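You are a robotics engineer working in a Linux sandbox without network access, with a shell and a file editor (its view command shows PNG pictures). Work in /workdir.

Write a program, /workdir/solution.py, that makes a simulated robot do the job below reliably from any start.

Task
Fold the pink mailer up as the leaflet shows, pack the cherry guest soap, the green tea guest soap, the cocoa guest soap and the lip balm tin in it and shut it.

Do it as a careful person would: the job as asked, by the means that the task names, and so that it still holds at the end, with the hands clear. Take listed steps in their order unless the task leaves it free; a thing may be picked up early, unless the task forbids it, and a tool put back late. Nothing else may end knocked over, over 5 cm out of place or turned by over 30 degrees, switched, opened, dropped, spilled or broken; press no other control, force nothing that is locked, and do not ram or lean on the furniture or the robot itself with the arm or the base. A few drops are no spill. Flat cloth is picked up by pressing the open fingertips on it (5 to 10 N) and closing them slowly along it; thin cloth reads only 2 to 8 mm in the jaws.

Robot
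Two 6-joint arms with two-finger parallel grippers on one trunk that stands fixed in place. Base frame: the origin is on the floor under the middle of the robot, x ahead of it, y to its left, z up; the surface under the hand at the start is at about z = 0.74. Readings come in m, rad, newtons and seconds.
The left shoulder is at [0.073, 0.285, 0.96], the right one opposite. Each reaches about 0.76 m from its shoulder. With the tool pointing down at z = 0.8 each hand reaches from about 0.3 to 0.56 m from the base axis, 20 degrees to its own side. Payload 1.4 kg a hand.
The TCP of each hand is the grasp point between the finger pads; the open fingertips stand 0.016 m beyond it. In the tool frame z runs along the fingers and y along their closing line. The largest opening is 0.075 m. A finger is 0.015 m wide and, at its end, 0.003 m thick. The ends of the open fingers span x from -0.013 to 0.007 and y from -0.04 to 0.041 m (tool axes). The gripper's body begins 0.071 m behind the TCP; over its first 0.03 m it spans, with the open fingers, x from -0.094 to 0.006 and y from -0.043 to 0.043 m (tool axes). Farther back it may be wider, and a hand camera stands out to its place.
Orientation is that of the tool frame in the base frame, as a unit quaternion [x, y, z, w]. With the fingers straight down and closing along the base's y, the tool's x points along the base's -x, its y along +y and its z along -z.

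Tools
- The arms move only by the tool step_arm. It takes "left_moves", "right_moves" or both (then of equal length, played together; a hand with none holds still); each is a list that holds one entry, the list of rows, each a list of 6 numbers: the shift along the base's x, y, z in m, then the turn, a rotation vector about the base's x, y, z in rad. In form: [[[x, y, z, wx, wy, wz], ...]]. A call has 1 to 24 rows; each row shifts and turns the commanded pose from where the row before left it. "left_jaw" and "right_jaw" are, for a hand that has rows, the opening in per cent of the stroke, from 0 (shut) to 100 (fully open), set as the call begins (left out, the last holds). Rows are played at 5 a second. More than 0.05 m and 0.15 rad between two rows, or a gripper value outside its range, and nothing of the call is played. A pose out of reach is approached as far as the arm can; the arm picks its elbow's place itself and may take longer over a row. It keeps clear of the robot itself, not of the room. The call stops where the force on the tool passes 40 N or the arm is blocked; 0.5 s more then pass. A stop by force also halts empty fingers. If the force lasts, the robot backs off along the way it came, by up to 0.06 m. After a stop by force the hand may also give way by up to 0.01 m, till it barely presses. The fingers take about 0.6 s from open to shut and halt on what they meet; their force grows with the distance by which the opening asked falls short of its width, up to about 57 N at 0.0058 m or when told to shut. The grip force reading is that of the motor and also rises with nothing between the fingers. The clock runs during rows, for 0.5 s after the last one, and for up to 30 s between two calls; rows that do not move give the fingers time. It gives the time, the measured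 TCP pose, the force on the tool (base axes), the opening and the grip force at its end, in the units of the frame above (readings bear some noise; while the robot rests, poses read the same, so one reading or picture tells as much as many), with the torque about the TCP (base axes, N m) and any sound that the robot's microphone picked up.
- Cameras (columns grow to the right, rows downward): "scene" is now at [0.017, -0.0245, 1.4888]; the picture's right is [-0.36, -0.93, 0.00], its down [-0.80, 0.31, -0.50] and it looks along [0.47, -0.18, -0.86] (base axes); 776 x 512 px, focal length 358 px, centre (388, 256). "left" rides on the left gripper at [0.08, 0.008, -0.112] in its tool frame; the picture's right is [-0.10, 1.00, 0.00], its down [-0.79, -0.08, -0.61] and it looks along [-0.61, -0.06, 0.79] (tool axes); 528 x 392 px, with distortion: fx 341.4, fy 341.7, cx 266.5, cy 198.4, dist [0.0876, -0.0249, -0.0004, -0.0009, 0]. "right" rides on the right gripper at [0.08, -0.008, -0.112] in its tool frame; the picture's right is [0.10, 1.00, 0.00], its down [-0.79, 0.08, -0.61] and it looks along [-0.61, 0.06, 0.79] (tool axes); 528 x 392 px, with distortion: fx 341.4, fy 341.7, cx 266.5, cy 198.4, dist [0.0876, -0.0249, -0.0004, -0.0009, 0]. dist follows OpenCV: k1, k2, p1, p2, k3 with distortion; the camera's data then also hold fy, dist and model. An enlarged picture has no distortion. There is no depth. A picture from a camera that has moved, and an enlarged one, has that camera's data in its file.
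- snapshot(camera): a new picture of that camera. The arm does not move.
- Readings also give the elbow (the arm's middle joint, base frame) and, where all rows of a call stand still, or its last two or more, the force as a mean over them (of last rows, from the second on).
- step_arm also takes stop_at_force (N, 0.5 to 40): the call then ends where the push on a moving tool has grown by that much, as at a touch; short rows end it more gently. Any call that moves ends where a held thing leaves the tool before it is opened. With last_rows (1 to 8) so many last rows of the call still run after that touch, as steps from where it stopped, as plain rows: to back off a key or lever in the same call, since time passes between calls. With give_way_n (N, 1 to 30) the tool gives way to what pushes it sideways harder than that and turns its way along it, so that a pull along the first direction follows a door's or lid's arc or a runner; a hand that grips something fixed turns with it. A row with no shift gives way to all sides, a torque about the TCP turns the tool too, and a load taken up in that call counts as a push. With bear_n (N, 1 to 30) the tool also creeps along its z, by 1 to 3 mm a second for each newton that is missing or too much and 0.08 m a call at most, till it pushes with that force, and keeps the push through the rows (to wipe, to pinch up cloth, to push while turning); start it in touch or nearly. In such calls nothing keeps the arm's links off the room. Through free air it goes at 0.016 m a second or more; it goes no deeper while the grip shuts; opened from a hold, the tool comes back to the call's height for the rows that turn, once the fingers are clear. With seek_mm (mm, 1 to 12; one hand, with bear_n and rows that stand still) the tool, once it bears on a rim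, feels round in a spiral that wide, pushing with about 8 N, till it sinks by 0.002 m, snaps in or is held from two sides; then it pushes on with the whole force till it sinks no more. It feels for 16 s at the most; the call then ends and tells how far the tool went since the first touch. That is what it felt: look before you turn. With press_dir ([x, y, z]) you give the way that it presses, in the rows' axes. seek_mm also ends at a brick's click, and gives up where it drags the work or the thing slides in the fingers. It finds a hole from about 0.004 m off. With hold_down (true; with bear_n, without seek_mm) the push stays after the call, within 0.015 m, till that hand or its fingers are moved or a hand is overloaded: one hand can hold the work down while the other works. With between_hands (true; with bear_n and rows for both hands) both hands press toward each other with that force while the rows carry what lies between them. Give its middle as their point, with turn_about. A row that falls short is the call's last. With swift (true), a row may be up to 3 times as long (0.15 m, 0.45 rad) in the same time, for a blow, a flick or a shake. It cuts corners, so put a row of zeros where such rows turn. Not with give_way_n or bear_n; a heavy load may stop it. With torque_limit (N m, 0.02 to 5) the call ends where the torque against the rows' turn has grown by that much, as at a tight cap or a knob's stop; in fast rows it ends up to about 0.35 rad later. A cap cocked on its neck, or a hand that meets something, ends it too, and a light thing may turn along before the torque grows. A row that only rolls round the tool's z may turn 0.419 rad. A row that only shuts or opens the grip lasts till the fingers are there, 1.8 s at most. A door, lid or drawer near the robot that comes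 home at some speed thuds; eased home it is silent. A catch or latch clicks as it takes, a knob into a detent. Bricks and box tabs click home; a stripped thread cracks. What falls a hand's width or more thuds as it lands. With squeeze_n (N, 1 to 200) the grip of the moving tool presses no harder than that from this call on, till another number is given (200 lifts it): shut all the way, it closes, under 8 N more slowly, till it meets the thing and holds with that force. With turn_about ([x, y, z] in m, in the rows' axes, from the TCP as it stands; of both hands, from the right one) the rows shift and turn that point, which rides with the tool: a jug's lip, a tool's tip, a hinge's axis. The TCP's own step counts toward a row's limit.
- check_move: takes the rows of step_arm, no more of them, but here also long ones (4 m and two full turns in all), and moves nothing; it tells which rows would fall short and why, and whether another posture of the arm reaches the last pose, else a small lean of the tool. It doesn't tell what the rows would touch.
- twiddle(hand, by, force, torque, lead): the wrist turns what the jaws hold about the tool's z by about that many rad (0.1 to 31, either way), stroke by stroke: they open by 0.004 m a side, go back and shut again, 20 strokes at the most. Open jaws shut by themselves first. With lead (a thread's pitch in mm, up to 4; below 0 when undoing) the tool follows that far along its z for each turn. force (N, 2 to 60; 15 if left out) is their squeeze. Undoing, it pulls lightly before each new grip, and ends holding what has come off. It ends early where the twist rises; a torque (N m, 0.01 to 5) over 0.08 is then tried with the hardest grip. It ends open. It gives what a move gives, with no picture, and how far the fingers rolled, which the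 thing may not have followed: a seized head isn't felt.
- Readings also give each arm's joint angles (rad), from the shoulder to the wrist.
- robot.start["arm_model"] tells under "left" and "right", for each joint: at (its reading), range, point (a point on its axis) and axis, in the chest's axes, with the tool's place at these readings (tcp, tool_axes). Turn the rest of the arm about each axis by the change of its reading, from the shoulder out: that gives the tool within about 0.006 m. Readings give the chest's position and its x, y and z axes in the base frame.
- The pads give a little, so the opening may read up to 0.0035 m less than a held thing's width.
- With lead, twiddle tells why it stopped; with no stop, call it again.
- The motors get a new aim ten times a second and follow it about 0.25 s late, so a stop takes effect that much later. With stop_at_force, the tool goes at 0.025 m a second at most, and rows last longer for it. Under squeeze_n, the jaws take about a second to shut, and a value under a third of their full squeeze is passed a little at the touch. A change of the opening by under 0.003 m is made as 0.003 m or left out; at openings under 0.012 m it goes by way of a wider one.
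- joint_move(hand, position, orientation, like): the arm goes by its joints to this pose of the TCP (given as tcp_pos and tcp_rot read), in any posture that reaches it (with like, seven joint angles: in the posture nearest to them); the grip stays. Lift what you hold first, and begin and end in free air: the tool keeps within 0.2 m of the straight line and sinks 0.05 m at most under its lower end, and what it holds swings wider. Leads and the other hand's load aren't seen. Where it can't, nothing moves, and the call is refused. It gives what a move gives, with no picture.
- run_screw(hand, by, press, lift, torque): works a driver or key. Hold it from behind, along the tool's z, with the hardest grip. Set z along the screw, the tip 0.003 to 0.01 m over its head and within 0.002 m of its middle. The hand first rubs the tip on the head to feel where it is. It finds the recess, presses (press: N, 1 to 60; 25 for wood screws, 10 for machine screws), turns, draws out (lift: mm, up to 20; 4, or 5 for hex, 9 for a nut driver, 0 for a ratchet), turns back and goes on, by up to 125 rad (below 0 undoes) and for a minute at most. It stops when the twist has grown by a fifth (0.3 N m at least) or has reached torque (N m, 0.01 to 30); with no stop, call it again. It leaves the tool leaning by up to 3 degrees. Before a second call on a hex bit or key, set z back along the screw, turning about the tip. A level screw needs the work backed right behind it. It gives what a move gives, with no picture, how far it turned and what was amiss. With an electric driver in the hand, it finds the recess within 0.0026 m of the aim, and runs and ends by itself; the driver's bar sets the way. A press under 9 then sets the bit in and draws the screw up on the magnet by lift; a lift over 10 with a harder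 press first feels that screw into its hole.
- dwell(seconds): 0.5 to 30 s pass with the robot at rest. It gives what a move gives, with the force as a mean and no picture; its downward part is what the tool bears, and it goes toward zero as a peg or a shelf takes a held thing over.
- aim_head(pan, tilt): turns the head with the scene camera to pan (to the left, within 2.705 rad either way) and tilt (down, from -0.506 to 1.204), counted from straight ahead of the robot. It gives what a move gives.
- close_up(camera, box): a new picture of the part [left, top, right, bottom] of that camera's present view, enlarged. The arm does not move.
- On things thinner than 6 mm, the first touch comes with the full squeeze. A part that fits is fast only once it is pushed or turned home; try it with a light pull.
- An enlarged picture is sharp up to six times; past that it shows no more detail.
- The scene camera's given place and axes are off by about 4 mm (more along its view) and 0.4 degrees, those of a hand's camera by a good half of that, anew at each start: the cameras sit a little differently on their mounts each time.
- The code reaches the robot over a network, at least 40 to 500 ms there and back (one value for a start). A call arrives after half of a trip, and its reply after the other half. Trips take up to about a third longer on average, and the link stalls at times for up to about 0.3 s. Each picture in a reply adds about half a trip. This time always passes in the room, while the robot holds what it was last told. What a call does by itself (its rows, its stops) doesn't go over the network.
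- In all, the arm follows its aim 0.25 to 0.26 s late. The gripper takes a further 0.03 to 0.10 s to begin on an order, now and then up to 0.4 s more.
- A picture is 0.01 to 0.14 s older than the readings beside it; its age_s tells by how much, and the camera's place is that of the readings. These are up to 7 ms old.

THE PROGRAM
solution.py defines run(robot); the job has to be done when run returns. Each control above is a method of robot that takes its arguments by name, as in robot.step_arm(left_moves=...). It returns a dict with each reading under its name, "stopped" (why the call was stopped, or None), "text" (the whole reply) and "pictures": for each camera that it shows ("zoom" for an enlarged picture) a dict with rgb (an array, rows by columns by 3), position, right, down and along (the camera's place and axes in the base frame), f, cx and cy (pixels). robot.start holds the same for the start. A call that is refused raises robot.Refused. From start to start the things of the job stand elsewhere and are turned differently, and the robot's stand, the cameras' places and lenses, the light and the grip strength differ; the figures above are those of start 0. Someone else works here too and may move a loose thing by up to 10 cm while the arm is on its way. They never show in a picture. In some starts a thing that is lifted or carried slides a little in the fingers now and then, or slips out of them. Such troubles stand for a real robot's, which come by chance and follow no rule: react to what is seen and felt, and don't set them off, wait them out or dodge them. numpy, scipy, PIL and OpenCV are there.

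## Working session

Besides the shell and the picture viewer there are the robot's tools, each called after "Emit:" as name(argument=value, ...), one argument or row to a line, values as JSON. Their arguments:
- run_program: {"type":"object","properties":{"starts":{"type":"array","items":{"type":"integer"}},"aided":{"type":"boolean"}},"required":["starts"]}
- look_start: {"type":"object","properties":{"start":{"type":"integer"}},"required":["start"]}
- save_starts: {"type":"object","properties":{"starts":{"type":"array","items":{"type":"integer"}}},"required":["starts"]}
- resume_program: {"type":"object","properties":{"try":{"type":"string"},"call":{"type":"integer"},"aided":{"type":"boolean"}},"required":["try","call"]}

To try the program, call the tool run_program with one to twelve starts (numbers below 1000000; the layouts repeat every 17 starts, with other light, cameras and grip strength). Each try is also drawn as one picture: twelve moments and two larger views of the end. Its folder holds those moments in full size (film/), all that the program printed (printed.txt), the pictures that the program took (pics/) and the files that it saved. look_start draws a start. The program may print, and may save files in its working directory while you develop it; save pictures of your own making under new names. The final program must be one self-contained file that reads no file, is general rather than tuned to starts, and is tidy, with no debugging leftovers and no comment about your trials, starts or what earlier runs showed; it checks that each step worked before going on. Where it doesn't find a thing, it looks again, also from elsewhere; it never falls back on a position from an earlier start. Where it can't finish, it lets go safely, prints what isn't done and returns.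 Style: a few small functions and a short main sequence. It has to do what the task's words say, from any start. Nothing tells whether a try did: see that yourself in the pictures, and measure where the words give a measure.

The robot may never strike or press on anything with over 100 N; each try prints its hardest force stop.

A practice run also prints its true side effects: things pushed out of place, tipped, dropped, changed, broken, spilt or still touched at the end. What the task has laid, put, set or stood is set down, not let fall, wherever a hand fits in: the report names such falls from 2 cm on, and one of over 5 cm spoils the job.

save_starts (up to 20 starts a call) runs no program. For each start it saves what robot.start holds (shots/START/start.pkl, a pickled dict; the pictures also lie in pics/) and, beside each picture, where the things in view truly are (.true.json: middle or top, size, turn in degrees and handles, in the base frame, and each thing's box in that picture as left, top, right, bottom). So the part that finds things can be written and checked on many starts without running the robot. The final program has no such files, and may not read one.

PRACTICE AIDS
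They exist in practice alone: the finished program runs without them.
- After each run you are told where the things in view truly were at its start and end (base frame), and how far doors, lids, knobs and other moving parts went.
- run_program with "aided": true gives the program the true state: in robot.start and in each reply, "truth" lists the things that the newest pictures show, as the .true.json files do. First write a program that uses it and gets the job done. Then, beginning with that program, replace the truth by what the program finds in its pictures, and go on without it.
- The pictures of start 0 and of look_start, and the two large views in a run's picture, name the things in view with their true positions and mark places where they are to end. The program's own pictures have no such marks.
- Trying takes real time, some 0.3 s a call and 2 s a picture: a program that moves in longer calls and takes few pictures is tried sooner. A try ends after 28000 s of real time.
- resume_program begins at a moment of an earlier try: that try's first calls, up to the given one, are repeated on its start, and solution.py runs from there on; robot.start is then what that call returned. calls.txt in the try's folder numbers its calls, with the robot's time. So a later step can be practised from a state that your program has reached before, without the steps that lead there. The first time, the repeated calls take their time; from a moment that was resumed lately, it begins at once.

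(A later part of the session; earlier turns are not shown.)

```bash
cd /workdir && cat src/e_rig.py
```

```text
class Ground:
    """What is known of the table: its front edge, and how far each cell is from anything on it and from anything tall."""
    CELLS = grid(np.arange(0, 1100, 10), np.arange(-900, 800, 10), [TABLE]).reshape(110, 170, 3)

    def __init__(self):
        self.seen, self.bare = np.zeros((2, 2, 110, 170))
        self.edge, self.distances = 0.0, np.full((2, 110, 170), 200.0)

    def add(self, view, M):
        """Takes in a view with the flat mailer at M: a place is empty if bare table shows behind it."""
        table = np.maximum(view.wood, cv2.dilate(view.cover(M, {}), np.ones((11, 11))))
        for k, height in enumerate((0, 100)):
            points = apply(inv(view.C), self.CELLS + height * Z)
            clear = (view.sample(view.clear, points) > 0.99) & (points[..., 2] > 100)
            self.seen[k] += clear
            self.bare[k] += clear & (view.sample(table, points) > 0.7)

    def settle(self):
        empty = self.bare > 0.15 * self.seen
        row = np.argmax(empty[0, :, 50:120].mean(1) > 0.5)
        taken = np.uint8([~empty[0], ~empty[0] & ~empty[1] & (self.seen[1] > 0)])
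        taken[0, :row + 2] = taken[1, :row + 20] = 0
        taken = [cv2.morphologyEx(layer, cv2.MORPH_OPEN, np.ones((size, size))) for layer, size in zip(taken, (3, 5))]
        self.edge, self.distances = 10.0 * row, 10 * np.array([cv2.distanceTransform(1 - t, cv2.DIST_L2, 5) for t in taken]) - 5

    def gap(self, points):
        """How far these points are from the things that stand about."""
        cells = np.clip(np.int32((points[..., :2] - self.CELLS[0, 0, :2]) / 10 + 0.5), 0, [109, 169])
        low, tall = np.maximum(self.distances[:, cells[..., 0], cells[..., 1]], 0)
        return np.minimum(np.hypot(low, np.maximum(points[..., 2] - TABLE - 26, 0)),
                          np.hypot(tall, np.maximum(points[..., 2] - TABLE - 330, 0)))


class Rig:
    """The robot with what it knows: the mailer's place M, its creases' angles, the table and the scene camera's place."""

    def __init__(self, robot):
        self.robot, self.reply = robot, robot.start
        self.hands = {name: Hand(self, name) for name in SIDE}
        self.M, self.angles, self.ground, self.goods = pose([400, 0, TABLE]), {}, Ground(), {}
        self.scene = camera_pose(robot.start["pictures"]["scene"])
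        self.random = np.random.default_rng(0)

    def send(self, aims, **options):
        """One call that leads each given hand through its list of joint angles, a row for each."""
        for hand, path in aims.items():
            poses = chain(hand.name, np.array([hand.aim, *path]))[6] @ TCP
            options[hand.name + "_moves"] = [[(gap(A, B) / [1000, 1000, 1000, 1, 1, 1]).tolist() for A, B in zip(poses, poses[1:])]]
        try:
            self.reply = self.robot.step_arm(**options)
        except self.robot.Refused as refusal:
            raise Trouble(f"a move was refused: {refusal}")
        stopped = self.reply["stopped"] or next((name for name in self.reply if "out of reach" in name), None)
        for hand in self.hands.values():
            hand.read(self.reply)
            hand.aim = hand.q if stopped else aims.get(hand, [hand.aim])[-1]
        return stopped

    def play(self, paths, step=30.0, turn=0.12, rest=0, **options):
        """Leads each given hand through its joint angles in rows of at most step and turn. A stop that only tells of
        something leaving the fingers is passed over: the steps check for themselves what the fingers hold."""
        rows = {hand: hand.rows(path, step, turn) for hand, path in paths.items()}
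        count = max(map(len, rows.values())) + rest
        rows = {hand: (r + r[-1:] * count)[:count] for hand, r in rows.items()}
        for i in range(0, count, 24):
            before = {hand: [hand.aim] for hand in self.hands.values()}
            stopped = self.send({hand: r[i:i + 24] for hand, r in rows.items()}, **options)
            if stopped:
                require("left the tool" in stopped, stopped)
                done = {hand: i + norm(np.array(r[i:i + 24]) - hand.q).argmin() for hand, r in rows.items()}
                return self.play({**before, **{hand: r[done[hand]:] for hand, r in rows.items()}}, step, turn, **options)


# A key is a pose of a hand in the mailer's frame, with how it pushes there, its opening, and the creases' angles then.
Key = namedtuple("Key", "T force point torque jaw state")


def key(p, R, force=ZERO, point=ZERO, torque=ZERO, jaw=0, **state):
    """The key that puts a point of the hand at p."""
    return Key(pose(p - R @ np.asarray(point, float), R), np.asarray(force, float), point, torque, jaw, state)


def backed(k, back=0, up=0):
    return k._replace(T=pose(up * Z) @ k.T @ pose(-back * Z), force=ZERO, torque=ZERO)


def tool(yaw, lean=0, toward=0):
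    """Fingers down, turned by yaw, then leaned to point toward that azimuth."""
    return rot(rot(Z, toward) @ -Y, lean) @ rot(Z, yaw) @ DOWN


def tilt(yaw, pitch, lean=0):
    """Fingers down, turned by yaw, pitched to point toward the lid, then leaned to point away from the hand's own side."""
    return rot(X, -lean) @ rot(Y, -pitch) @ tool(yaw)


ANY_WAY = np.array([tool(yaw, lean, toward) for lean in range(0, 91, 10) for toward in range(0, 360 if lean else 1, 20)
                    for yaw in range(0, 360, 15)])
AMPLE, LEAST = np.array([14, 25, 16, 10, 30.0]), np.array([6, 15, 22, 18, 24.0])
WEIGHTS = np.array([4, 4, 3, 2, 2, 1])


def worry(room):
    """A cost for rows of the slack to the joints' ends and the gaps to shelf, laid table, mailer and other arm."""
    short = np.maximum(1 - room / AMPLE, 0)
    return (8 * short ** 2 + 2 * short + 0.3 * np.maximum(1 - room / (2.5 * AMPLE), 0)).sum(-1)


class Hand(Arm):
    """An arm at work. Its keys and the names of side panels are told as for the left hand, and mirrored for the right."""

    def __init__(self, rig, name):
        super().__init__(name, rig.reply)
        self.rig, self.mirror = rig, np.diag([1.0, SIDE[name], 1, 1])
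        self.held = self.grip = self.bearing = None
        self.radii = RADII

    @property
    def mate(self):
        return self.rig.hands[OTHER[self.name]]

    def own(self, name):
        return f"{self.name}_{name}" if "left_" + name in PANELS else name

    def angles(self, state):
        own = {self.own(name): angle * (SIDE[self.name] if name == "roll" else 1) for name, angle in state.items()}
        return {**self.rig.angles, **own}

    def expect(self, **state):
        self.rig.angles = self.angles(state)

    def angle(self, name):
        return self.rig.angles.get(self.own(name), 0.0)

    def panel(self, name, **state):
        return self.mirror @ frames(np.eye(4), self.angles(state))[self.own(name)] @ self.mirror

    def local(self, T):
        return self.mirror @ inv(self.rig.M) @ T @ self.mirror

    def place(self):
        return self.local(self.tip())

    def posture(self, T, M=None):
        return self.solve((self.rig.M if M is None else M) @ self.mirror @ T @ self.mirror)

    def command(self, k, M=None):
        S = self.mirror[:3, :3]
        W = (self.rig.M if M is None else M)[:3, :3] @ S
        return self.leaning(self.posture(k.T, M), W @ k.force, S @ k.point, W @ k.torque * SIDE[self.name])

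    def room(self, q, opening, state=None, skip=(), mates=None, touching=True):
        """For joint angles: the slack to the joints' ends (degrees) and the gaps to shelf, laid table, mailer and other arm.
        The mailer counts if a state is given; the other arm as it stands, unless its postures and openings are given."""
        read, true = spheres(self.name, q, opening), self.balls(q, opening)
        use = ~AT_TIP if touching else RADII > 0
        balls, radii, mate = true[..., use, :], self.radii[use], self.mate
        gaps = [np.degrees(np.minimum(q - LOW, HIGH - q).min(-1)), np.minimum(shelf_gap(read), shelf_gap(true) + 5),
                (balls[..., 2] - radii).min(-1) - TABLE, *np.full((2, *q.shape[:-1]), 99.0)]
        if "ground" not in skip:
            gaps[2] = np.minimum(gaps[2], (self.rig.ground.gap(balls) - radii).min(-1))
        if state is not None:
            parts, skip = frames(self.rig.M, self.angles(state)), [self.own(name) for name in skip]
            gaps[3] = solid_gap(balls, radii, [PRISMS[n] @ inv(T) for n, T in parts.items() if n not in skip])
        for other, width in [(mate.q, mate.opening)] if mates is None else mates:
            gaps[4] = np.minimum(gaps[4], arm_gap(true, mate.balls(other, width)) + 5)
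            gaps[4] = np.minimum(gaps[4], arm_gap(read, spheres(mate.name, mate.aim if mates is None else other, width)))
        return np.stack(gaps, -1)

    def choose(self, keys, cost=0, **options):
        """Of keys that each hold the same number of poses, those poses that leave most room; with their number and cost."""
        postures, commands = np.array([self.posture(k.T) for k in keys]), np.array([self.command(k) for k in keys])
        slack = np.minimum(np.minimum(postures, commands) - LOW, HIGH - np.maximum(postures, commands)).min((0, 2))
        cost = cost + 200 * np.maximum(abs(commands - postures).max((0, 2)) - 0.125, 0) + 100 * np.maximum(0.1 - slack, 0)
        some = np.flatnonzero(slack >= min(slack.max(), 0.05))
        cost = cost[some] + worry(np.min([self.room(q[some], k.jaw, k.state, **options) for q, k in zip(postures, keys)], 0))
        best = some[cost.argmin()]
        return [k._replace(T=k.T[best]) for k in keys], best, cost.min()

    def rows(self, path, step, turn):
        rows = []
        for a, b in zip([self.aim, *path], path):
            require(((b > LOW - 0.03) & (b < HIGH + 0.03)).all(), f"the {self.name} hand does not reach there")
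            fine = chain(self.name, np.linspace(a, b, 7))[6] @ TCP
            d = np.array([gap(A, B) for A, B in zip(fine, fine[1:])])
            rows += list(np.linspace(a, b, int(6 * max(norm(d[:, :3]).max() / step, norm(d[:, 3:]).max() / turn)) + 2)[1:])
        return rows

    def go(self, *path, jaw=None, along={}, **options):
        if jaw is not None:
            options[self.name + "_jaw"] = float(np.clip(jaw / 0.75, 0, 100))
        self.rig.play({self: path or [self.aim], **along}, **options)

    def do(self, *keys, keep=0, **options):
        """Goes through the keys, keeping so much of how far it now trails; the other hand, if it bears down, leans against it."""
        mate, along = self.mate, {}
        if mate.bearing is not None:
            along[mate] = [mate.leaning(mate.bearing, (self.rig.M @ self.mirror)[:3, :2] @ keys[-1].force[:2] * -0.45)]
        keys = [keys[0], *(b._replace(T=T) for a, b in zip(keys, keys[1:])
                           for T in between(a.T, b.T, int(norm(gap(a.T, b.T)[3:]) / 0.3) + 1))]
        self.go(*[self.command(k) + keep * (self.aim - self.q) for k in keys], along=along, **options)

    def bear(self, k, **options):
        """Holds the mailer down with this key from now on."""
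        self.go(self.command(k), **options)
        self.bearing = self.aim

    def route(self, goal, opening):
        """A clear way through joint space, by growing a tree from either end and then cutting corners."""
        start, random = self.aim, self.rig.random
        ends = self.room(np.array([start, goal]), opening, {}, touching=False)

        def clear(a, b):
            q, need = np.linspace(a, b, int(norm((b - a) * WEIGHTS) / 0.1) + 2), LEAST
            for end, at in zip(ends, (start, goal)):
                need = np.minimum(need, end - 2 + 12 * norm((q - at) * WEIGHTS)[:, None])
            return (self.room(q, opening, {}, touching=False) >= need).all()

        trees, way = [[[start]], [[goal]]], [start, goal] if clear(start, goal) else None
        for k in range(800):
            if way:
                break
            mine, theirs = trees[k % 2], trees[1 - k % 2]
            to = np.clip(start + random.random() * (goal - start) + random.normal(0, 0.2 + k / 800, 6), LOW, HIGH)
            branch = min(mine, key=lambda b: norm((b[-1] - to) * WEIGHTS))
            to = branch[-1] + (to - branch[-1]) * min(1, random.uniform(0.3, 1.5) / norm((to - branch[-1]) * WEIGHTS))
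            if clear(branch[-1], to):
                mine.append(branch + [to])
                near = min(theirs, key=lambda b: norm((b[-1] - to) * WEIGHTS))
                if clear(to, near[-1]):
                    way = (mine[-1] + near[::-1])[::1 - 2 * (k % 2)]
        require(way, f"the {self.name} hand finds no clear way")
        short = [0]
        while short[-1] < len(way) - 1:
            i = short[-1]
            short.append(next(j for j in range(len(way) - 1, i, -1) if j == i + 1 or clear(way[i], way[j])))
        return [way[i] for i in short[1:]]

    def travel(self, goal, jaw=None):
        """Goes through free air; briskly, unless it carries something."""
        pace = dict(step=75, turn=0.27, swift=True, rest=1) if self.radii is RADII else {}
        for q in self.route(goal, max(jaw or 0, self.opening)):
            self.go(q, jaw=jaw, **pace)

    def park(self):
        poses = pose(grid([240, 300], [350, 410], [930, 990]) * [1, SIDE[self.name], 1], tool(20 * SIDE[self.name]))
        q = self.solve(poses)
        self.travel(q[(worry(self.room(q, 75, {}, touching=False)) + 0.1 * norm(q - self.q)).argmin()])

    def withdraw(self, back=0, up=0, jaw=None):
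        """Stops pushing, opens the fingers if told to, and draws back along them and upward."""
        self.held = self.bearing = None
        if jaw is not None:
            self.go(self.q)
            self.go(jaw=jaw, rest=1, squeeze_n=200)
        T = pose(up * Z) @ self.tip() @ pose(-back * Z)
        q = self.solve(pose(np.outer([0, 0.02, 0.05, 0.1], shoulder(self.name) - T[:3, 3])) @ T)
        self.go(self.q, np.clip(q[np.argmax(q[:, 2] > LOW[2] + 0.1)], LOW, HIGH))
```

```bash
cd /workdir && cat src/f_sight.py src/g_moves.py
```

```text
# Spread of an arm's errors: six joint offsets, the camera's mount, the shift and the tilt of the arm's foot.
ERRORS = np.array([0.02, 0.01, 0.015, 0.045, 0.045, 0.045, 2.5, 2.5, 2.5, 0.004, 0.004, 0.004, 9, 9, 6, 0.008, 0.008])


def look(rig, hand=None, around=None):
    """A new view: all that a hand's camera sees, or the scene camera's picture, or its part around these points."""
    camera = hand.name if hand else "scene"
    first = rig.robot.start["pictures"][camera]
    size = np.array(first["rgb"].shape[1::-1])
    low, high = np.zeros(2), size
    if around is not None:
        points = apply(inv(rig.scene), around)
        pixels, rim = points[:, :2] / points[:, 2:] * first["f"] + [first["cx"], first["cy"]], 70 * first["f"] / points[:, 2].mean()
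        low, high = np.clip(pixels.min(0) - rim, 0, size - 80), np.clip(pixels.max(0) + rim, 80, size)
    picture = rig.robot.close_up(camera=camera, box=[int(k) for k in (*low, *high)])["pictures"]["zoom"]
    if hand:
        hand.q = joints(camera, camera_pose(picture) @ inv(hand.mount))
    return View(picture, hand.camera() if hand else rig.scene, np.concatenate([h.body() for h in rig.hands.values()]))


def overview(rig):
    return look(rig, around=MAILER.edges(panels(rig.M, rig.angles))[0])


def viewpoints(hand, targets, distance):
    """Joint angles with plenty of room from which the hand's camera sees one of the targets above its fingers."""
    sight = ANY_WAY @ hand.mount[:3, :3] @ [0, -0.2, 0.98]
    ways, sight = ANY_WAY[sight[:, 2] < -0.6], sight[sight[:, 2] < -0.6]
    q = hand.solve(pose(np.array(targets)[:, None] - distance * sight - ways @ hand.mount[:3, 3], ways)).reshape(-1, 6)
    q = q[((q > LOW + 0.25) & (q < HIGH - 0.25)).all(1)]
    return q[(hand.room(q, 75, {}, touching=False) > [0, 45, 90, 45, 50]).all(1) & (hand.balls(q, 75)[..., 0].max(1) < 560)]


def unlike(q, start, count):
    """So many of these joint angles, as unlike each other as can be, in a short order from start."""
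    chosen = [start]
    for _ in range(min(count, len(q))):
        chosen.append(q[norm((q[:, None] - chosen) * [1, 1, 1, 1, 1.3, 0.7]).min(1).argmax()])
    order = [chosen.pop(0)]
    while chosen:
        order.append(chosen.pop(abs(np.array(chosen) - order[-1]).max(1).argmin()))
    return order[1:]


def view_from(hand, target, distance=360, avoid=()):
    """Takes the hand's camera to a near place from which the other arm does not hide the target, and looks."""
    q = viewpoints(hand, [target], distance)
    require(len(q), f"the {hand.name} hand finds no place to look from")
    line, others = hand.camera(q)[:, None, :3, 3] - target, hand.mate.body()
    along = np.clip(((others[:, :3] - target) * line).sum(-1) / distance ** 2, 0.25, 1)
    hidden = ramp((norm(target + along[..., None] * line - others[:, :3]) - others[:, 3]).min(1), 90, 0)
    cost = 3 * hidden + 0.4 * abs(q - hand.q).max(1) - line[:, 0, 2] / distance + sum(3 * ramp(norm(q - a), 1.5, 0) for a in avoid)
    hand.travel(q[cost.argmin()])
    return look(hand.rig, hand)


def place_camera(view, M, spread, sure):
    """Where a camera truly is as seen from the flat mailer at M, with the covariance; nothing if the view is poor."""
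    near = M if sure else seek_mailer([view], M, {}, 50, 10)[0]
    x, covariance, count, share = fit(MAILER, [view], [view.pink], lambda x: panels(view.C @ inv(view.C @ nudge(x)) @ near, {}),
                                      np.repeat(spread, 3), (24, 16, 10, 6, 3, 2, 2)[2 * sure:])
    return (inv(near) @ view.C @ nudge(x), covariance) if count > 70 and share > 0.55 else ()


def fit_errors(rig, sights):
    """Sets the arms' errors and the mailer's place so that they explain where the hands' cameras were found."""
    hands = list(rig.hands.values())

    def misfit(x):
        M, errors, out = rig.M @ slide(*x[34:]), dict(zip(hands, x[:34].reshape(2, 17) * ERRORS)), [x[:34], x[34:] / 50]
        for hand, q, found, covariance in sights:
            weight = np.linalg.cholesky(np.linalg.inv(covariance + np.diag([0.7] * 3 + [0.0012] * 3) ** 2)).T
            out.append(weight @ gap(np.eye(4), inv(M @ found) @ hand.camera(q, errors[hand])))
        return np.concatenate(out)

    x = np.r_[hands[0].errors / ERRORS, hands[1].errors / ERRORS, ZERO]
    result = least_squares(misfit, x, loss="soft_l1", f_scale=3, max_nfev=12, ftol=1e-3)
    rig.M = rig.M @ slide(*result.x[34:])
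    hands[0].errors, hands[1].errors = result.x[:34].reshape(2, 17) * ERRORS
    return np.sqrt(np.mean(result.fun[37:] ** 2))


def calibrate(rig, hand, sights):
    """Shows the flat mailer to a hand's camera from many sides, and then the table beside it. Returns the pictures."""
    side, shots = SIDE[hand.name] * Y, []
    for targets, count in ((apply(rig.M, [ZERO, 80 * X, 70 * side]), 8), ([rig.M[:3, 3] + 60 * X + 300 * side], 2)):
        for q in unlike(viewpoints(hand, targets, 360), hand.q, count):
            hand.travel(q)
            view = look(rig, hand)
            shots.append((hand, hand.q, view.picture, view.balls))
            if found := place_camera(view, rig.M, (20, 0.07), False):
                sights.append((hand, hand.q, *found))
                fit_errors(rig, sights)
    hand.park()
    return shots


def survey(rig):
    """Finds the flat mailer, measures the errors of the arms and of the scene camera on it, and maps the table."""
    hands, sights = list(rig.hands.values()), []
    views = [look(rig, hand) for hand in hands]
    for hand in hands:
        hand.errors = np.zeros(17)
        hand.park()
    rig.M = seek_mailer(views + [look(rig)], rig.M, {}, 250, 60)[0]
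    before = overview(rig)
    shots = calibrate(rig, hands[0], sights) + calibrate(rig, hands[1], sights)
    after = overview(rig)
    for _ in range(2):
        sights = [(hand, q, *found) for hand, q, picture, balls in shots
                  if (found := place_camera(View(picture, hand.camera(q), balls), rig.M, (20, 0.07), True))]
        require(all(sum(s[0] is hand for s in sights) > 4 for hand in hands), "the mailer is not seen well")
        misfit = fit_errors(rig, sights)
    require(misfit < 2.5, "the views of the mailer do not agree")
    found = [place_camera(view, rig.M, (12, 0.012), False) for view in (before, after)]
    require(all(found) and norm(gap(inv(found[0][0]), inv(found[1][0]))[:3]) < 5, "the mailer does not lie where it lay")
    rig.scene = rig.M @ found[1][0]
    for hand, q, picture, balls in shots:
        rig.ground.add(View(picture, hand.camera(q), balls), rig.M)
    rig.ground.add(look(rig), rig.M)
    rig.ground.settle()


def track(rig, views, loose={}):
    """Brings the mailer's place and angles up to date; loose names creases that may be far off, and by how much."""
    names, tries = list(PANELS)[1:], []
    weights = [(2 * v.pink - 1) * v.clear * (norm(v.C[:3, 3] - rig.M[:3, 3]) / v.f) ** 2 for v in views]
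    for wide in (False, True):
        M, angles = seek_mailer(views, rig.M, rig.angles, 125, 30)[0] if wide else rig.M, dict(rig.angles)
        for name, doubt in loose.items():
            angles[name] = max(angles.get(name, 0) + np.linspace(-2, 2, 21) * doubt, key=lambda a: sum(
                (v.cover(M, {**angles, name: a}) * w).sum() for v, w in zip(views, weights)) - 80 * ((a - angles.get(name, 0)) / doubt) ** 2)
        first = np.array([angles.get(name, 0.0) for name in names])
        spread = [6 if name in loose else 2.5 if abs(a) > 5 else 0.7 for name, a in zip(names, first)]
        x, _, count, share = fit(MAILER, views, [v.pink for v in views],
                                 lambda x: panels(M @ slide(*x[:3]), dict(zip(names, first + x[3:]))),
                                 [8, 8, 3, *spread], (14, 9, 6, 4, 3, 3))
        tries.append((count, share, M @ slide(*x[:3]), dict(zip(names, first + x[3:]))))
        if share > 0.6:
            break
    count, share, M, angles = max(tries, key=lambda t: t[0])
    if count > 50 and share > 0.35:
        rig.M, rig.angles = M, angles
    return count > 50 and share > 0.35


def inspect(hand, **loose):
    """Has a good look at the mailer with this free hand and the scene camera; again from elsewhere if need be."""
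    rig, tried = hand.rig, []
    for _ in range(3):
        view = view_from(hand, apply(rig.M, [10, 30 * SIDE[hand.name], 40]), avoid=tried)
        if track(rig, [view, overview(rig)], {hand.own(name): doubt for name, doubt in loose.items()}):
            return
        tried.append(hand.q)
    raise Trouble("the mailer is not found")


def arrive(hand, k):
    """Takes the hand to a key in free air, and makes sure there that the mailer still stands where it stood."""
    rig = hand.rig
    for _ in range(3):
        hand.travel(hand.posture(k.T), k.jaw)
        before = rig.M
        if not track(rig, [look(rig, hand), overview(rig)]):
            inspect(hand)
        elif norm(gap(before, rig.M) * [1, 1, 1, 150, 150, 150]) < 10:
            return
    raise Trouble("the mailer does not stay in its place")


# Corners of the two shut fingers, and the ways in which a hand may press down with them.
FINGERS = np.array([(x, side * y, z) for z, back, y in ((0, -6, 3), (-10, -14, 4), (-20, -23, 5.5), (-30, -31, 7), (-42, -41, 11))
                    for x in (back, 6) for side in (1, -1)])
PRESSING = ANY_WAY[ANY_WAY[:, 2, 2] < -0.63][::2]


def under(hand, names, spot, push, off=0, **state):
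    """Every way to lay the shut fingers against the outer face of a panel (and those level with it), with a cost for each."""
    T = hand.panel(names[0], **state)
    ways = T[:3, :3].T @ ANY_WAY
    points = [*spot, 0] + FINGERS @ ways.transpose(0, 2, 1)
    sides = [PRISMS.get("left_" + name, PRISMS.get(name))[:8] for name in names]
    within = np.min([(points[..., :2] @ planes[:, :2].T + planes[:, 3]).max(-1) for planes in sides], 0) < 2
    depth = np.where(within, points[..., 2], 0).max(1) + off
    k = key(apply(T, [*spot, 0] - np.outer(depth, Z)), ANY_WAY, push * T[:3, 2], **state)
    return k, np.where(ways[:, 2, 2] > -0.72, depth / 40, 99)


def sweep(hand, stages, **options):
    """One key of each stage, so that the hand has room all along and turns little."""
    ways, total, last = None, None, None
    for k, cost in stages:
        q = hand.posture(k.T)
        some = np.flatnonzero((np.minimum(q - LOW, HIGH - q).min(1) > 0.08) & (cost < 99))
        require(len(some), f"the {hand.name} hand does not reach there")
        q = q[some]
        cost = cost[some] + worry(hand.room(q, k.jaw, k.state, **options))
        if ways is None:
            ways, total = some[:, None], cost
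        else:
            steps = 1.5 * ((q * q).sum(1)[:, None] + (last * last).sum(1) - 2 * q @ last.T) + total
            ways, total = np.c_[ways[steps.argmin(1)], some], cost + steps.min(1)
        last = q
    return [k._replace(T=k.T[i]) for (k, _), i in zip(stages, ways[total.argmin()])]


def push_round(hand, name, stages, seconds):
    """Folds a small flap by pushing from behind, holds it so that the crease sets, and goes back the same way."""
    keys = sweep(hand, [(backed(stages[0][0], 35), stages[0][1]), *stages])
    arrive(hand, keys[0])
    hand.do(*keys[1:], step=20, rest=5 * seconds)
    require(norm(hand.push()) < 9, f"the {hand.own(name)} does not fold")
    hand.do(*map(backed, keys[-2:2:-1]), backed(keys[3], 30, 35))
    hand.expect(**{name: 0.56 * keys[-1].state[name]})


def touch_down(hand, k):
    """Sets the fingertips down gently, from just above the key."""
    hand.do(backed(k, up=9), keep=0.5)
    hand.do(k._replace(force=-4 * Z), step=4, turn=0.02)


def pinch(spot, heading, flip):
    """Poses in the flat drawing that hold the card by its faces, the fingers pointing along heading."""
    along = turns(2, np.radians(heading)) @ X
    across = np.multiply.outer(flip, Z)
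    return pose(np.insert(np.float64(spot), 2, CARD / 2, -1), np.stack([np.cross(across, along), across, along], -1))


def carry(hand, force=ZERO, torque=ZERO, point=ZERO, **state):
    """The key in which the hand has its panel when the creases stand so."""
    return Key(hand.panel(hand.held, **state) @ hand.grip, np.asarray(force, float), point, np.asarray(torque, float), 3, state)


def note_grip(hand, name, **state):
    """Checks that the fingers are shut on the card, and notes where they have it."""
    require(0.8 < hand.opening < 4.5, f"the {hand.name} hand does not hold the {name} panel")
    T = inv(hand.panel(name, **state)) @ hand.place()
    hand.held, hand.grip = name, pinch(T[:2, 3], azimuth(T[:3, 2]), np.sign(T[2, 1]))


def take(hand, name, grips, states=({},), cost=0):
    """Takes a standing panel by its faces, with that one of the grips that leaves most room in all the states."""
    keys = [Key(hand.panel(name, **state) @ grips, ZERO, ZERO, ZERO, 3, state) for state in states]
    keys = hand.choose([backed(keys[0], 48)._replace(jaw=45), *keys], cost, skip=[name, PANELS[name][0]])[0]
    arrive(hand, keys[0])
    hand.do(keys[1], step=20)
    hand.go(jaw=0, rest=2, squeeze_n=200)
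    note_grip(hand, name, **states[0])


def best_place(rig, jobs, effort=0.3):
    """Where on the table the mailer leaves the hands most room for these (hand, key) jobs and can be slid to; and the cost."""
    x, y, yaw = rig.M[0, 3], rig.M[1, 3], azimuth(rig.M[:3, 0])
    moves = grid(np.arange(-120, 200, 15), np.arange(-120, 121, 15), np.arange(-42, 43, 6))
    moves = moves[(abs(x + moves[:, 0] - 410) < 100) & (abs(yaw + moves[:, 2]) < 46) | ~moves.any(1)]
    cost = 0.006 * norm(moves * [1, 1, 2.5]) + effort * moves.any(1)
    rim = MAILER.edges(panels(np.eye(4), rig.angles))[0][::7]
    now = rig.ground.gap(apply(rig.M, rim)).min()
    for part in (0.33, 0.67, 1):
        places = pose(TABLE * Z) @ slide(*([x, y, yaw] + part * moves).T)
        cost += 0.4 * np.maximum(min(22, now + 12 * (part == 1)) - rig.ground.gap(apply(places, rim)).min(1), 0)
    cost += 0.4 * np.maximum(rig.ground.edge + 15 - apply(places, [(-64, 100, 0), (-64, -100, 0)])[..., 0].min(1), 0)
    places, cost = places[cost.argsort()[:1500]], np.sort(cost)[:1500]
    for hand in dict(jobs):
        keys = [k for h, k in jobs if h is hand]
        mates = [(hand.mate.posture(carry(hand.mate).T, places), 3)] if hand.mate.held else ()
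        rooms = [hand.room(hand.posture(k.T, places), k.jaw, mates=mates) for k in keys]
        cost += worry(np.min(rooms, 0))
        tips = apply(places @ hand.mirror, [k.T[:3, 3] for k in keys])
        cost += 0.4 * np.where(tips[..., 2] < TABLE + 5, np.maximum(rig.ground.edge + 20 - tips[..., 0], 0), 0).max(1)
    return places[cost.argmin()], cost.min()


def drag(rig, goal):
    """Slides the flat mailer, with a fingertip of each hand pressed on it."""
    hands, keys = list(rig.hands.values()), {}
    for hand in hands:
        k = key((30, 125, 2), PRESSING, -4 * Z)
        there = k._replace(T=hand.local(goal) @ k.T)
        keys[hand] = hand.choose([k, there], 4 * abs(PRESSING[:, 1, 2] + 0.2), mates=())[0][0]
    for hand in hands:
        arrive(hand, backed(keys[hand], up=30))
    for hand in hands:
        touch_down(hand, keys[hand])
    for hand, k in keys.items():
        keys[hand] = k._replace(T=hand.place(), force=k.force + 2 * unit(apply(hand.local(goal), k.T[:3, 3]) - k.T[:3, 3]))
    rig.play({hand: [hand.command(k, M) for M in between(rig.M, goal, 8)] for hand, k in keys.items()}, rest=1)
    rig.M = goal
    for hand in hands:
        hand.withdraw(up=50)


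def shift(hand, goal):
    """Slides the mailer by the wall that the hand holds."""
    if not np.allclose(goal, hand.rig.M):
        hand.go(*[hand.command(carry(hand, -2 * Z), M) for M in between(hand.rig.M, goal, 6)], step=18)
        hand.rig.M = goal
```

```bash
cd /workdir && cat src/h_walls.py src/i_sides.py src/z_main.py dev.py last.sh solution.py
```

```text
# A finger gets under the flat front wall so: it butts against the edge with one corner of its tip, then rolls over onto
# the other corner and leans, which wedges the edge up. The floor then swings up while the other hand pins the back wall.
EDGE, LEAD, TRAIL, BUTT = np.array([(-127, 50, 0), (-6, -37.5, 0), (6, -37.5, 0), (6.3, 0, -2)])
SWUNG = dict(swing=72, back=72, front=-3)


def prying(yaw, roll, lean):
    return rot(Y, -lean) @ rot(X, -roll) @ tool(yaw - 90)


def butt_keys():
    return [key(EDGE + [u, 0, z], prying(8, 0, 9), force, LEAD, jaw=75)
            for u, z, force in ((-12, 25, ZERO), (-12, 8, ZERO), (-9, -1, -3 * Z), (0, -1, BUTT))]


def wedge_keys(corner):
    return [key(corner, prying(*way), part * BUTT, TRAIL, jaw=75) for *way, part in ((8, 20, 9, 1), (-3, 28, 34, 1), (0, 28, 40, 0.8))]


def swing_keys():
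    return [key(apply(frames(np.eye(4), dict(swing=b, front=f))["front"], EDGE + [0, 4, 1]), prying(0, 25, lean),
                rot(Y, b) @ [push, 0, 1.3], [0, -jaw / 2, -depth], jaw=jaw, swing=b, back=b, front=f)
            for b, f, depth, lean, jaw, push in ((8, 3, 8, 40, 75, 3), (16, 5, 12, 40, 75, 3), (30, 8, 25, 40, 75, 2),
                                                 (44, 8, 38, 38, 25, 1), (44, 8, 38, 38, 3, 0))]


def entry_keys():
    return [butt_keys()[3], wedge_keys(EDGE + 12 * Y)[2], *swing_keys()[1:4]]


def front_jobs(hand):
    held = [Key(hand.panel("front", **state) @ pinch((-96, 41), -23, 1), ZERO, ZERO, ZERO, 3, {})
            for state in (SWUNG, dict(front=48), dict(front=90))]
    return [(hand, k) for k in entry_keys() + held] + \
           [(hand.mate, key(p, tilt(0, *way))) for p, way in (((98, -40, 3), (8, 32)), ((150, 110, 50), (15, 55)))]


def lay_out(rig):
    """Slides the flat mailer to where a hand gets under its front wall best; returns that hand."""
    for tries in range(3):
        cost, goal, hand = min(((*best_place(rig, front_jobs(hand), 1.0)[::-1], hand) for hand in rig.hands.values()), key=lambda c: c[0])
        if np.allclose(goal, rig.M) or tries and norm(gap(rig.M, goal) * [1, 1, 1, 150, 150, 150]) < 25:
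            break
        drag(rig, goal)
        hand.park()
        inspect(hand.mate)
    return hand


def pin_back_wall(hand):
    mate, spots = hand.mate, np.array([(98, v, 2) for v in (-50, -30, -10)])
    k = key(np.repeat(spots, len(PRESSING), 0), np.tile(PRESSING, (3, 1, 1)), [-3, 0, -15])
    k = hand.choose([k, k._replace(state=SWUNG)], np.repeat([0, 0.5, 1], len(PRESSING)),
                    mates=[(mate.posture(e.T), e.jaw) for e in entry_keys()])[0][0]
    arrive(hand, backed(k, up=30))
    touch_down(hand, k)
    hand.bear(k._replace(T=hand.place(), force=-14 * Z), step=8, turn=0.06)


def take_front_wall(hand):
    hover, low, down, butt = butt_keys()
    hand.park()
    pin_back_wall(hand.mate)
    arrive(hand, hover)
    hand.do(low, keep=0.5)
    hand.do(down, step=5, turn=0.03)
    hand.do(butt, step=8, turn=0.06)
    hand.do(*wedge_keys(apply(hand.place(), TRAIL)), turn=0.11)
    *swing, narrow, shut = swing_keys()
    hand.do(*swing, step=20)
    hand.do(narrow, jaw=25, step=20)
    hand.do(shut, jaw=0, rest=2, squeeze_n=200)
    hand.expect(swing=47, back=47, front=6)
    note_grip(hand, "front")


def break_back_crease(hand):
    """Swings the floor further up while the other hand pins the back wall, then lays it down with the front wall half up."""
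    hand.do(*[carry(hand, rot(Y, b) @ [1, 0, 1], swing=b, front=SWUNG["front"]) for b in (60, SWUNG["swing"])], step=20, rest=10)
    hand.mate.withdraw(up=60)
    hand.expect(**SWUNG)
    hand.mate.park()
    hand.do(*[carry(hand, -Z, 150 * Y, swing=b, front=f) for b, f in ((55, 8), (35, 22), (15, 38))])
    hand.bear(carry(hand, -6 * Z, 200 * Y, swing=0, front=48), step=15)
    hand.expect(swing=0, back=33, front=48)


def raise_back_wall(hand):
    """Pushes the lid from behind until the back wall is overfolded, and waits for its crease to set."""
    inspect(hand, back=8)
    first = hand.angle("back")
    stages = [under(hand, ["lid", "wing"], spot, push, off, back=back, lid=0 if off else 5) for spot, push, off, back in (
        ((175, 112), 0, 10, first), ((172, 108), 1, 0, 52), ((168, 100), 2, 0, 75), ((162, 88), 2, 0, 98), ((156, 75), 2, 0, 120),
        ((152, 68), 3, 0, 142), ((160, 80), 0, 10, 110), ((170, 100), 0, 25, 84))]
    outside, *keys, returning, clear = sweep(hand, [(backed(stages[0][0], 50), stages[0][1]), *stages])
    arrive(hand, outside)
    hand.do(*keys, step=20, rest=45)
    hand.do(returning, clear)
    hand.expect(back=84, lid=0)


def raise_front_wall(hand):
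    hand.bearing = None
    hand.do(*[carry(hand, -4 * Z, 250 * Y, front=f) for f in (65, 80, 91)])
    hand.expect(front=90)
    hand.do(carry(hand, -2 * Z))
    inspect(hand.mate, back=10)
    note_grip(hand, "front")


FRONT_GRIPS = grid([-100], [30, 45], [-45, -35, -25, -15], [1, -1])
FRONT_GRIPS = pinch(FRONT_GRIPS[:, :2], *FRONT_GRIPS[:, 2:].T)
PALM = np.array([6.0, 0, -87])


def flap_keys():
    """The shut fingers slide in under the side flap, stand its outer wall up, and climb to its inner wall."""
    return [key((u, v, z), tilt(0, pitch, lean), [0, -push, 0]) for u, v, z, pitch, lean, push in (
        (-15, 200, 22, 8, 52, 0), (-15, 172, 29, 10, 52, 1), (-12, 146, 37, 14, 50, 1.5), (-5, 125, 46, 22, 42, 2),
        (5, 106, 50, 30, 28, 3), (12, 110, 100, 42, 12, 1))]


def straddle(u, v, z, jaw, pitch=50, lean=0, force=ZERO):
    """Fingers on either side of the side wall, the inner fingertip at u, v, z."""
    return key((u, v, z), tilt(0, pitch, lean), force, [0, -jaw / 2, 0], jaw=jaw)


def roll_keys():
    return [straddle(u, v, z, 75, 48, 0, [0, -inward, -down]) for u, v, z, inward, down in (
        (20, 92, 103, 3, 1), (20, 73, 90, 2, 3), (20, 62, 80, 1, 4), (20, 54, 65, 0, 3), (40, 54, 52, 0, 2))]


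def close_keys():
    return [straddle(42, v, z, jaw) for v, z, jaw in ((60, 38, 66), (64, 31, 56), (70, 26, 44), (77, 23, 33), (94, 22, 12))]


def side_jobs(hand):
    keys = [backed(flap_keys()[0], 45), *flap_keys()[::2], roll_keys()[0], roll_keys()[3], close_keys()[-1]]
    return [(hand, k) for k in keys] + [(hand.mate, carry(hand.mate, **state)) for state in ({}, dict(roll=-12))]


def hold_box(hand, jobs):
    """Has the hand take the front wall if it does not hold it, slide the box to the best place for the jobs, and press it down."""
    if hand.held != "front":
        hand.mate.park()
        take(hand, "front", FRONT_GRIPS)
    shift(hand, best_place(hand.rig, jobs(hand.mate))[0])
    hand.bear(carry(hand, -11 * Z, front=90))
    hand.expect(front=90)


def fold_ear(hand, name, end):
    first, back = hand.angle(name), hand.angle("back")
    give = end > 0 and hand.mate.angle("top") < 60
    stages = [under(hand, [name], (end * (64 + height), 99.8 + out), push, off, **{name: angle, "back": wall if give else back})
              for angle, height, out, push, off, wall in ((first, 26, 44, 0, 9, back), (first + 20, 25, 44, 2, 0, back + 5), (55, 24, 44, 2, 0, 92),
                                                          (85, 27, 42, 2, 0, 88), (122, 30, 40, 1.5, 0, 82), (154, 32, 38, 1.5, 0, 78))]
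    push_round(hand, name, stages, 3)


def raise_flap(hand):
    """The other hand tips the box so that the fingers get under the side flap."""
    mate, (first, *keys) = hand.mate, flap_keys()
    arrive(hand, backed(first, 45, 30))
    mate.bear(carry(mate, -3 * Z, -100 * X, roll=-12))
    hand.do(backed(first, 45), first)
    mate.bear(carry(mate, -12 * Z), step=15)
    for k in keys:
        hand.do(k, step=15)
    hand.do(straddle(12, 111, 102, 75, 45, 5), jaw=75)


def roll_over(hand):
    for k in roll_keys():
        hand.do(k, step=10)
    require(hand.place()[2, 3] < 63, f"the {hand.name} inner wall does not roll over")
    *keys, last = close_keys()
    for k in keys:
        hand.do(k, keep=1, jaw=k.jaw, step=8)
    hand.do(last, keep=0.5, jaw=last.jaw, step=6, rest=3, squeeze_n=200)


def lock(hand):
    """With the double wall squeezed just shut, the palm presses on its top until the tabs click into their slots."""
    for squeeze in (10, 9, 12, 8):
        hand.go(hand.q, jaw=0, rest=6, squeeze_n=squeeze)
        if hand.opening < 10.5 and hand.squeeze < 26:
            break
        hand.go(jaw=15, rest=2, squeeze_n=200)
    T, heard = hand.place(), ""
    q = hand.posture(about(T[:3, 3], rot(Y, -2)) @ T)
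    for down, up in ((15, 3), (25, 6), (35, 10)):
        hand.go(hand.leaning(q, -down * Z, PALM) + hand.leaning(q, up * Z) - q, step=4, turn=0.03, rest=1)
        heard += hand.rig.reply.get("heard") or ""
    hand.withdraw(jaw=30, up=70)
    require("click" in heard, f"the tabs of the {hand.name} wall do not click in")
    hand.expect(outer=90, top=88, inner=92, front_ear=90, back_ear=90, front=89, back=89)


def fold_side(hand):
    hold_box(hand.mate, side_jobs)
    inspect(hand)
    fold_ear(hand, "front_ear", -1)
    fold_ear(hand, "back_ear", 1)
    raise_flap(hand)
    roll_over(hand)
    lock(hand)
    hand.mate.withdraw(jaw=30, back=55)


def fold_walls(rig):
    hand = lay_out(rig)
    take_front_wall(hand)
    break_back_crease(hand)
    raise_back_wall(hand.mate)
    raise_front_wall(hand)


def fold_next_side(rig):
    fold_side(min(rig.hands.values(), key=lambda hand: (hand.angle("top") > 60, hand.held is not None)))
import glob,pickle,os,copy,time,sys,traceback,inspect as _ins
for _f in sorted(glob.glob('/workdir/src/*.py')): exec(compile(open(_f).read(),_f,'exec'))
np.set_printoptions(precision=1,suppress=True,linewidth=220)
SN={'front':'F','back':'B','lid':'L','tuck':'T'}
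for _h in SIDE:
    for _a,_b in (('outer','o'),('top','t'),('inner','i'),('front_ear','fe'),('back_ear','be'),('wing','w')): SN[f'{_h}_{_a}']=_h[0]+_b
def tname(n):
    n=n[12:].replace(' wall','').replace('lid wing','wing'); return 'tuck' if 'tuck' in n else n.replace(' ','_')
def xyy(M): return np.array([M[0,3],M[1,3],azimuth(M[:3,0])])
def iv(v): return '['+' '.join(f'{x:.0f}' for x in v)+']'
class D: film=(); when=lambda who:True; log=sys.stdout; n=0; rig=None; seen={}; shown={}; mt=None; lastmt=None; items={}; t0=time.time(); gauge=np.zeros(3); states={}
def P(*a): print(*a,file=D.log,flush=True)
def caller():
    fr=[f.name for f in traceback.extract_stack() if '/src/' in f.filename and f.name not in ('send','play','go','do','bear','<lambda>','<listcomp>')]
    return '/'.join(fr[-2:])
def truth(r):
    for t in r.get('truth') or []:
        if t['name']=='pink mailer': D.mt=(round(t['centre'][0]*1e3),round(t['centre'][1]*1e3),round(t['yaw']+90),round(t['tilt']))
        elif 'now' in t: D.seen[tname(t['name'])]=t['now']
        elif ('soap' in t['name'] or 'tin' in t['name'] or 'board' in t['name']) and 'centre' in t and 'goal' not in t['name']: D.items[t['name']]=(*np.round(np.array(t['centre'])*1e3),t['yaw']+90,t['tilt'])
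def changes():
    c={k:v for k,v in D.seen.items() if abs(v-D.shown.get(k,0))>1.4}; D.shown.update(c)
    o=' '.join(f'{SN.get(k,k)}={v:.0f}' for k,v in c.items())
    if D.mt and (D.lastmt is None or max(abs(np.array(D.mt)-D.lastmt))>1): o+=f' M{iv(D.mt)}'; D.lastmt=D.mt
    for k,v in D.items.items():
        if k in D.shown and max(abs(np.array(v)-D.shown[k]))>3: o+=f' {k[:5]}{iv(v)}'; D.shown[k]=v
        D.shown.setdefault(k,v)
    return o
class Spy:
    def __init__(s,robot): s.robot,s.start,s.Refused=robot,robot.start,robot.Refused; truth(s.start)
    def __getattr__(s,k):
        def f(**kw):
            D.n+=1; r=getattr(s.robot,k)(**kw); truth(r); return r
        return f
_send=Rig.send
def shot(s,cams=None):
    for cam in cams or D.film:
        if cam=='scene':
            first=s.robot.start['pictures']['scene']; p=apply(inv(s.scene)@s.M,grid([-130,260],[-230,230],[0,170])); px=p[:,:2]/p[:,2:]*first['f']+[first['cx'],first['cy']]
            size=np.array(first['rgb'].shape[1::-1]); box=[*np.clip(px.min(0),0,size-80),*np.clip(px.max(0),80,size)]
        else: box=[0,0,528,392]
        n=D.n; cv2.imwrite(f'f{n:03d}{cam[0]}.png',s.robot.close_up(camera=cam,box=[int(k) for k in box])['pictures']['zoom']['rgb'][...,::-1])
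def send(s,aims,**kw):
    r=_send(s,aims,**kw); c=changes(); who=caller()
    if 'travel' in who and not c and not r: return r
    if r: P('   TEXT',s.reply['text'][:300].replace('\n',' '),*[f'{h.name[0]} q{np.degrees(h.q)} aim{np.degrees(p[-1])}' for h,p in aims.items()])
    o=f'{D.n} {who} '
    for i,h in enumerate(aims):
        F=(h.push()@(s.M@h.mirror)[:3,:3])
        if i==0 or h.bearing is None: o+=f"{h.name[0]}{iv(h.place()[:3,3])}P{iv(F)}"+(f"w{h.opening:.1f}/{h.squeeze:.0f} " if 1<h.opening<72 else ' ')
    P(o+c+(f' STOP {r[:200]}' if r else '')+(f" [{s.reply['heard']}]" if s.reply.get('heard') else ''))
    lag=max(abs(h.aim-h.q).max() for h in s.hands.values())
    if lag>0.16: P(f'   LAG {lag:.2f}')
    if D.film and D.when(who): shot(s)
    return r
Rig.send=send
_track=track
def track(rig,views,loose={}):
    global fit
    f0=fit; res=[]
    def spyfit(*a): r=f0(*a); res.append(f'{r[2]}/{r[3]:.2f}'); return r
    fit=spyfit; before=xyy(rig.M)
    try: ok=_track(rig,views,loose)
    finally: fit=f0
    err=xyy(rig.M)-np.array(D.mt[:3])-D.gauge if D.mt else 0
    bad=' '.join(f'{SN[k]}{rig.angles.get(k,0):.0f}({v:.0f})' for k,v in D.seen.items() if abs(rig.angles.get(k,0)-v)>5 or k in loose)
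    P(f'{D.n} track {"" if ok else "FAIL"}',*res,'moved',iv(xyy(rig.M)-before),'err',err,bad,changes())
    pickle.dump((before,rig.M,rig.angles,dict(D.seen),D.mt,D.gauge,loose,[(v.picture,v.C,v.balls) for v in views]),open(f'track{D.n:03d}.pkl','wb'))
    return ok
_choose=Hand.choose
def ways(h,k):
    R=k.T[:3,:3]; return f"{np.degrees(np.arccos(-R[2,2])):.0f}>{azimuth(R[:,2]):.0f}"
def choose(s,keys,cost=0,**kw):
    r=_choose(s,keys,cost,**kw); m=np.min([s.room(s.posture(k.T),k.jaw,k.state,**kw) for k in r[0]],0)
    P(f'   choose {s.name[0]} {caller()} {r[2]:.1f}',ways(s,r[0][0]),iv(m)); return r
Hand.choose=choose
_sweep=sweep
def sweep(h,stages,**kw):
    ks=_sweep(h,stages,**kw); P('   sweep',h.name[0],*[ways(h,k) for k in ks],iv(np.min([h.room(h.posture(k.T),k.jaw,k.state,**kw) for k in ks],0))); return ks
_best=best_place
def best_place(rig,jobs,*a,**kw):
    M,c=_best(rig,jobs,*a,**kw)
    P('   place',jobs[0][0].name[0],iv(xyy(rig.M)),'->',iv(xyy(M)),f'{c:.1f}',*[iv(np.min([h.room(h.posture(k.T,M),k.jaw,mates=()) for g,k in jobs if g is h],0)[:4]) for h in dict(jobs)],f'rim {rig.ground.gap(apply(M,MAILER.edges(panels(np.eye(4),rig.angles))[0])).min():.0f}'); return M,c
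def snapshot(rig):
    return copy.deepcopy(({k:v for k,v in vars(rig).items() if k not in ('robot','reply','hands','ground')},vars(rig.ground),{n:{k:v for k,v in vars(h).items() if k not in ('rig','radii')} for n,h in rig.hands.items()},D.gauge))
def restore(rig,st):
    vars(rig).update(st[0]); vars(rig.ground).update(st[1]); D.gauge=st[3]
    for n,h in rig.hands.items(): vars(h).update(st[2][n]); h.read(rig.reply)
def mark(rig,name):
    D.states[D.n]=snapshot(rig); pickle.dump(D.states,open('states.pkl','wb')); P(f'=== {D.n} {name} t={rig.reply["clock"]:.0f} real={time.time()-D.t0:.0f}')
def marked(name):
    f=globals()[name]
    def g(a,*b,**kw):
        rig=a if isinstance(a,Rig) else a.rig; mark(rig,name+('' if a is rig else ' '+a.name)); return f(a,*b,**kw)
    globals()[name]=g
_survey=survey
def survey(rig):
    log=D.log; D.log=open('survey.txt','a')
    try: _survey(rig)
    finally: D.log=log
    D.gauge=xyy(rig.M)-D.mt[:3] if D.mt else D.gauge; P('gauge',D.gauge,'edge',rig.ground.edge)
    cv2.imwrite('ground.png',np.uint8(np.clip(np.dstack([rig.ground.distances[0]*4+40*(rig.ground.distances[0]>0),rig.ground.distances[1]*4+40*(rig.ground.distances[1]>0),rig.ground.seen[0]*20]),0,255))[::-1,::-1])
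for _n in 'survey lay_out take_front_wall break_back_crease raise_back_wall raise_front_wall hold_box fold_ear raise_flap roll_over lock pack fold_wing fold_tuck shut_lid'.split():
    if _n in globals(): marked(_n)
def session(robot,steps,resume=None):
    D.log=open('log.txt','w'); spy=Spy(robot)
    if resume:
        f=f'/workdir/runs/{resume[0]}/start.pkl'
        spy.start={**robot.start,'pictures':pickle.load(open(f if os.path.exists(f) else f'/workdir/shots/{resume[0].split("start")[1]}/start.pkl','rb'))['pictures']}
    pickle.dump(spy.start,open('start.pkl','wb')); rig=D.rig=Rig(spy)
    if resume: D.n=resume[1]; restore(rig,pickle.load(open(f'/workdir/runs/{resume[0]}/states.pkl','rb'))[resume[1]])
    try:
        steps(rig); mark(rig,'END')
    except Exception as e:
        P('FAILED',repr(e),'' if isinstance(e,Trouble) else traceback.format_exc()[-900:],' '.join(f.name for f in traceback.extract_tb(e.__traceback__) if '/src/' in f.filename)); mark(rig,'FAILED')
d=${D:-$(ls -d runs/* | sort | tail -1)}; echo $d; cut -c1-230 $d/log.txt; f=$(ls $d/f[0-9]*.png 2>/dev/null); [ -n "$f" ] && python3 mont.py m ${1:-3} ${2:-520} $f
exec(open('/workdir/dev.py').read())
def steps(rig):
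    survey(rig); D.film=['scene']; D.when=lambda who:'back_crease' in who or 'raise_' in who
    fold_walls(rig); fold_next_side(rig); fold_next_side(rig)
def run(robot): session(robot, steps)
```

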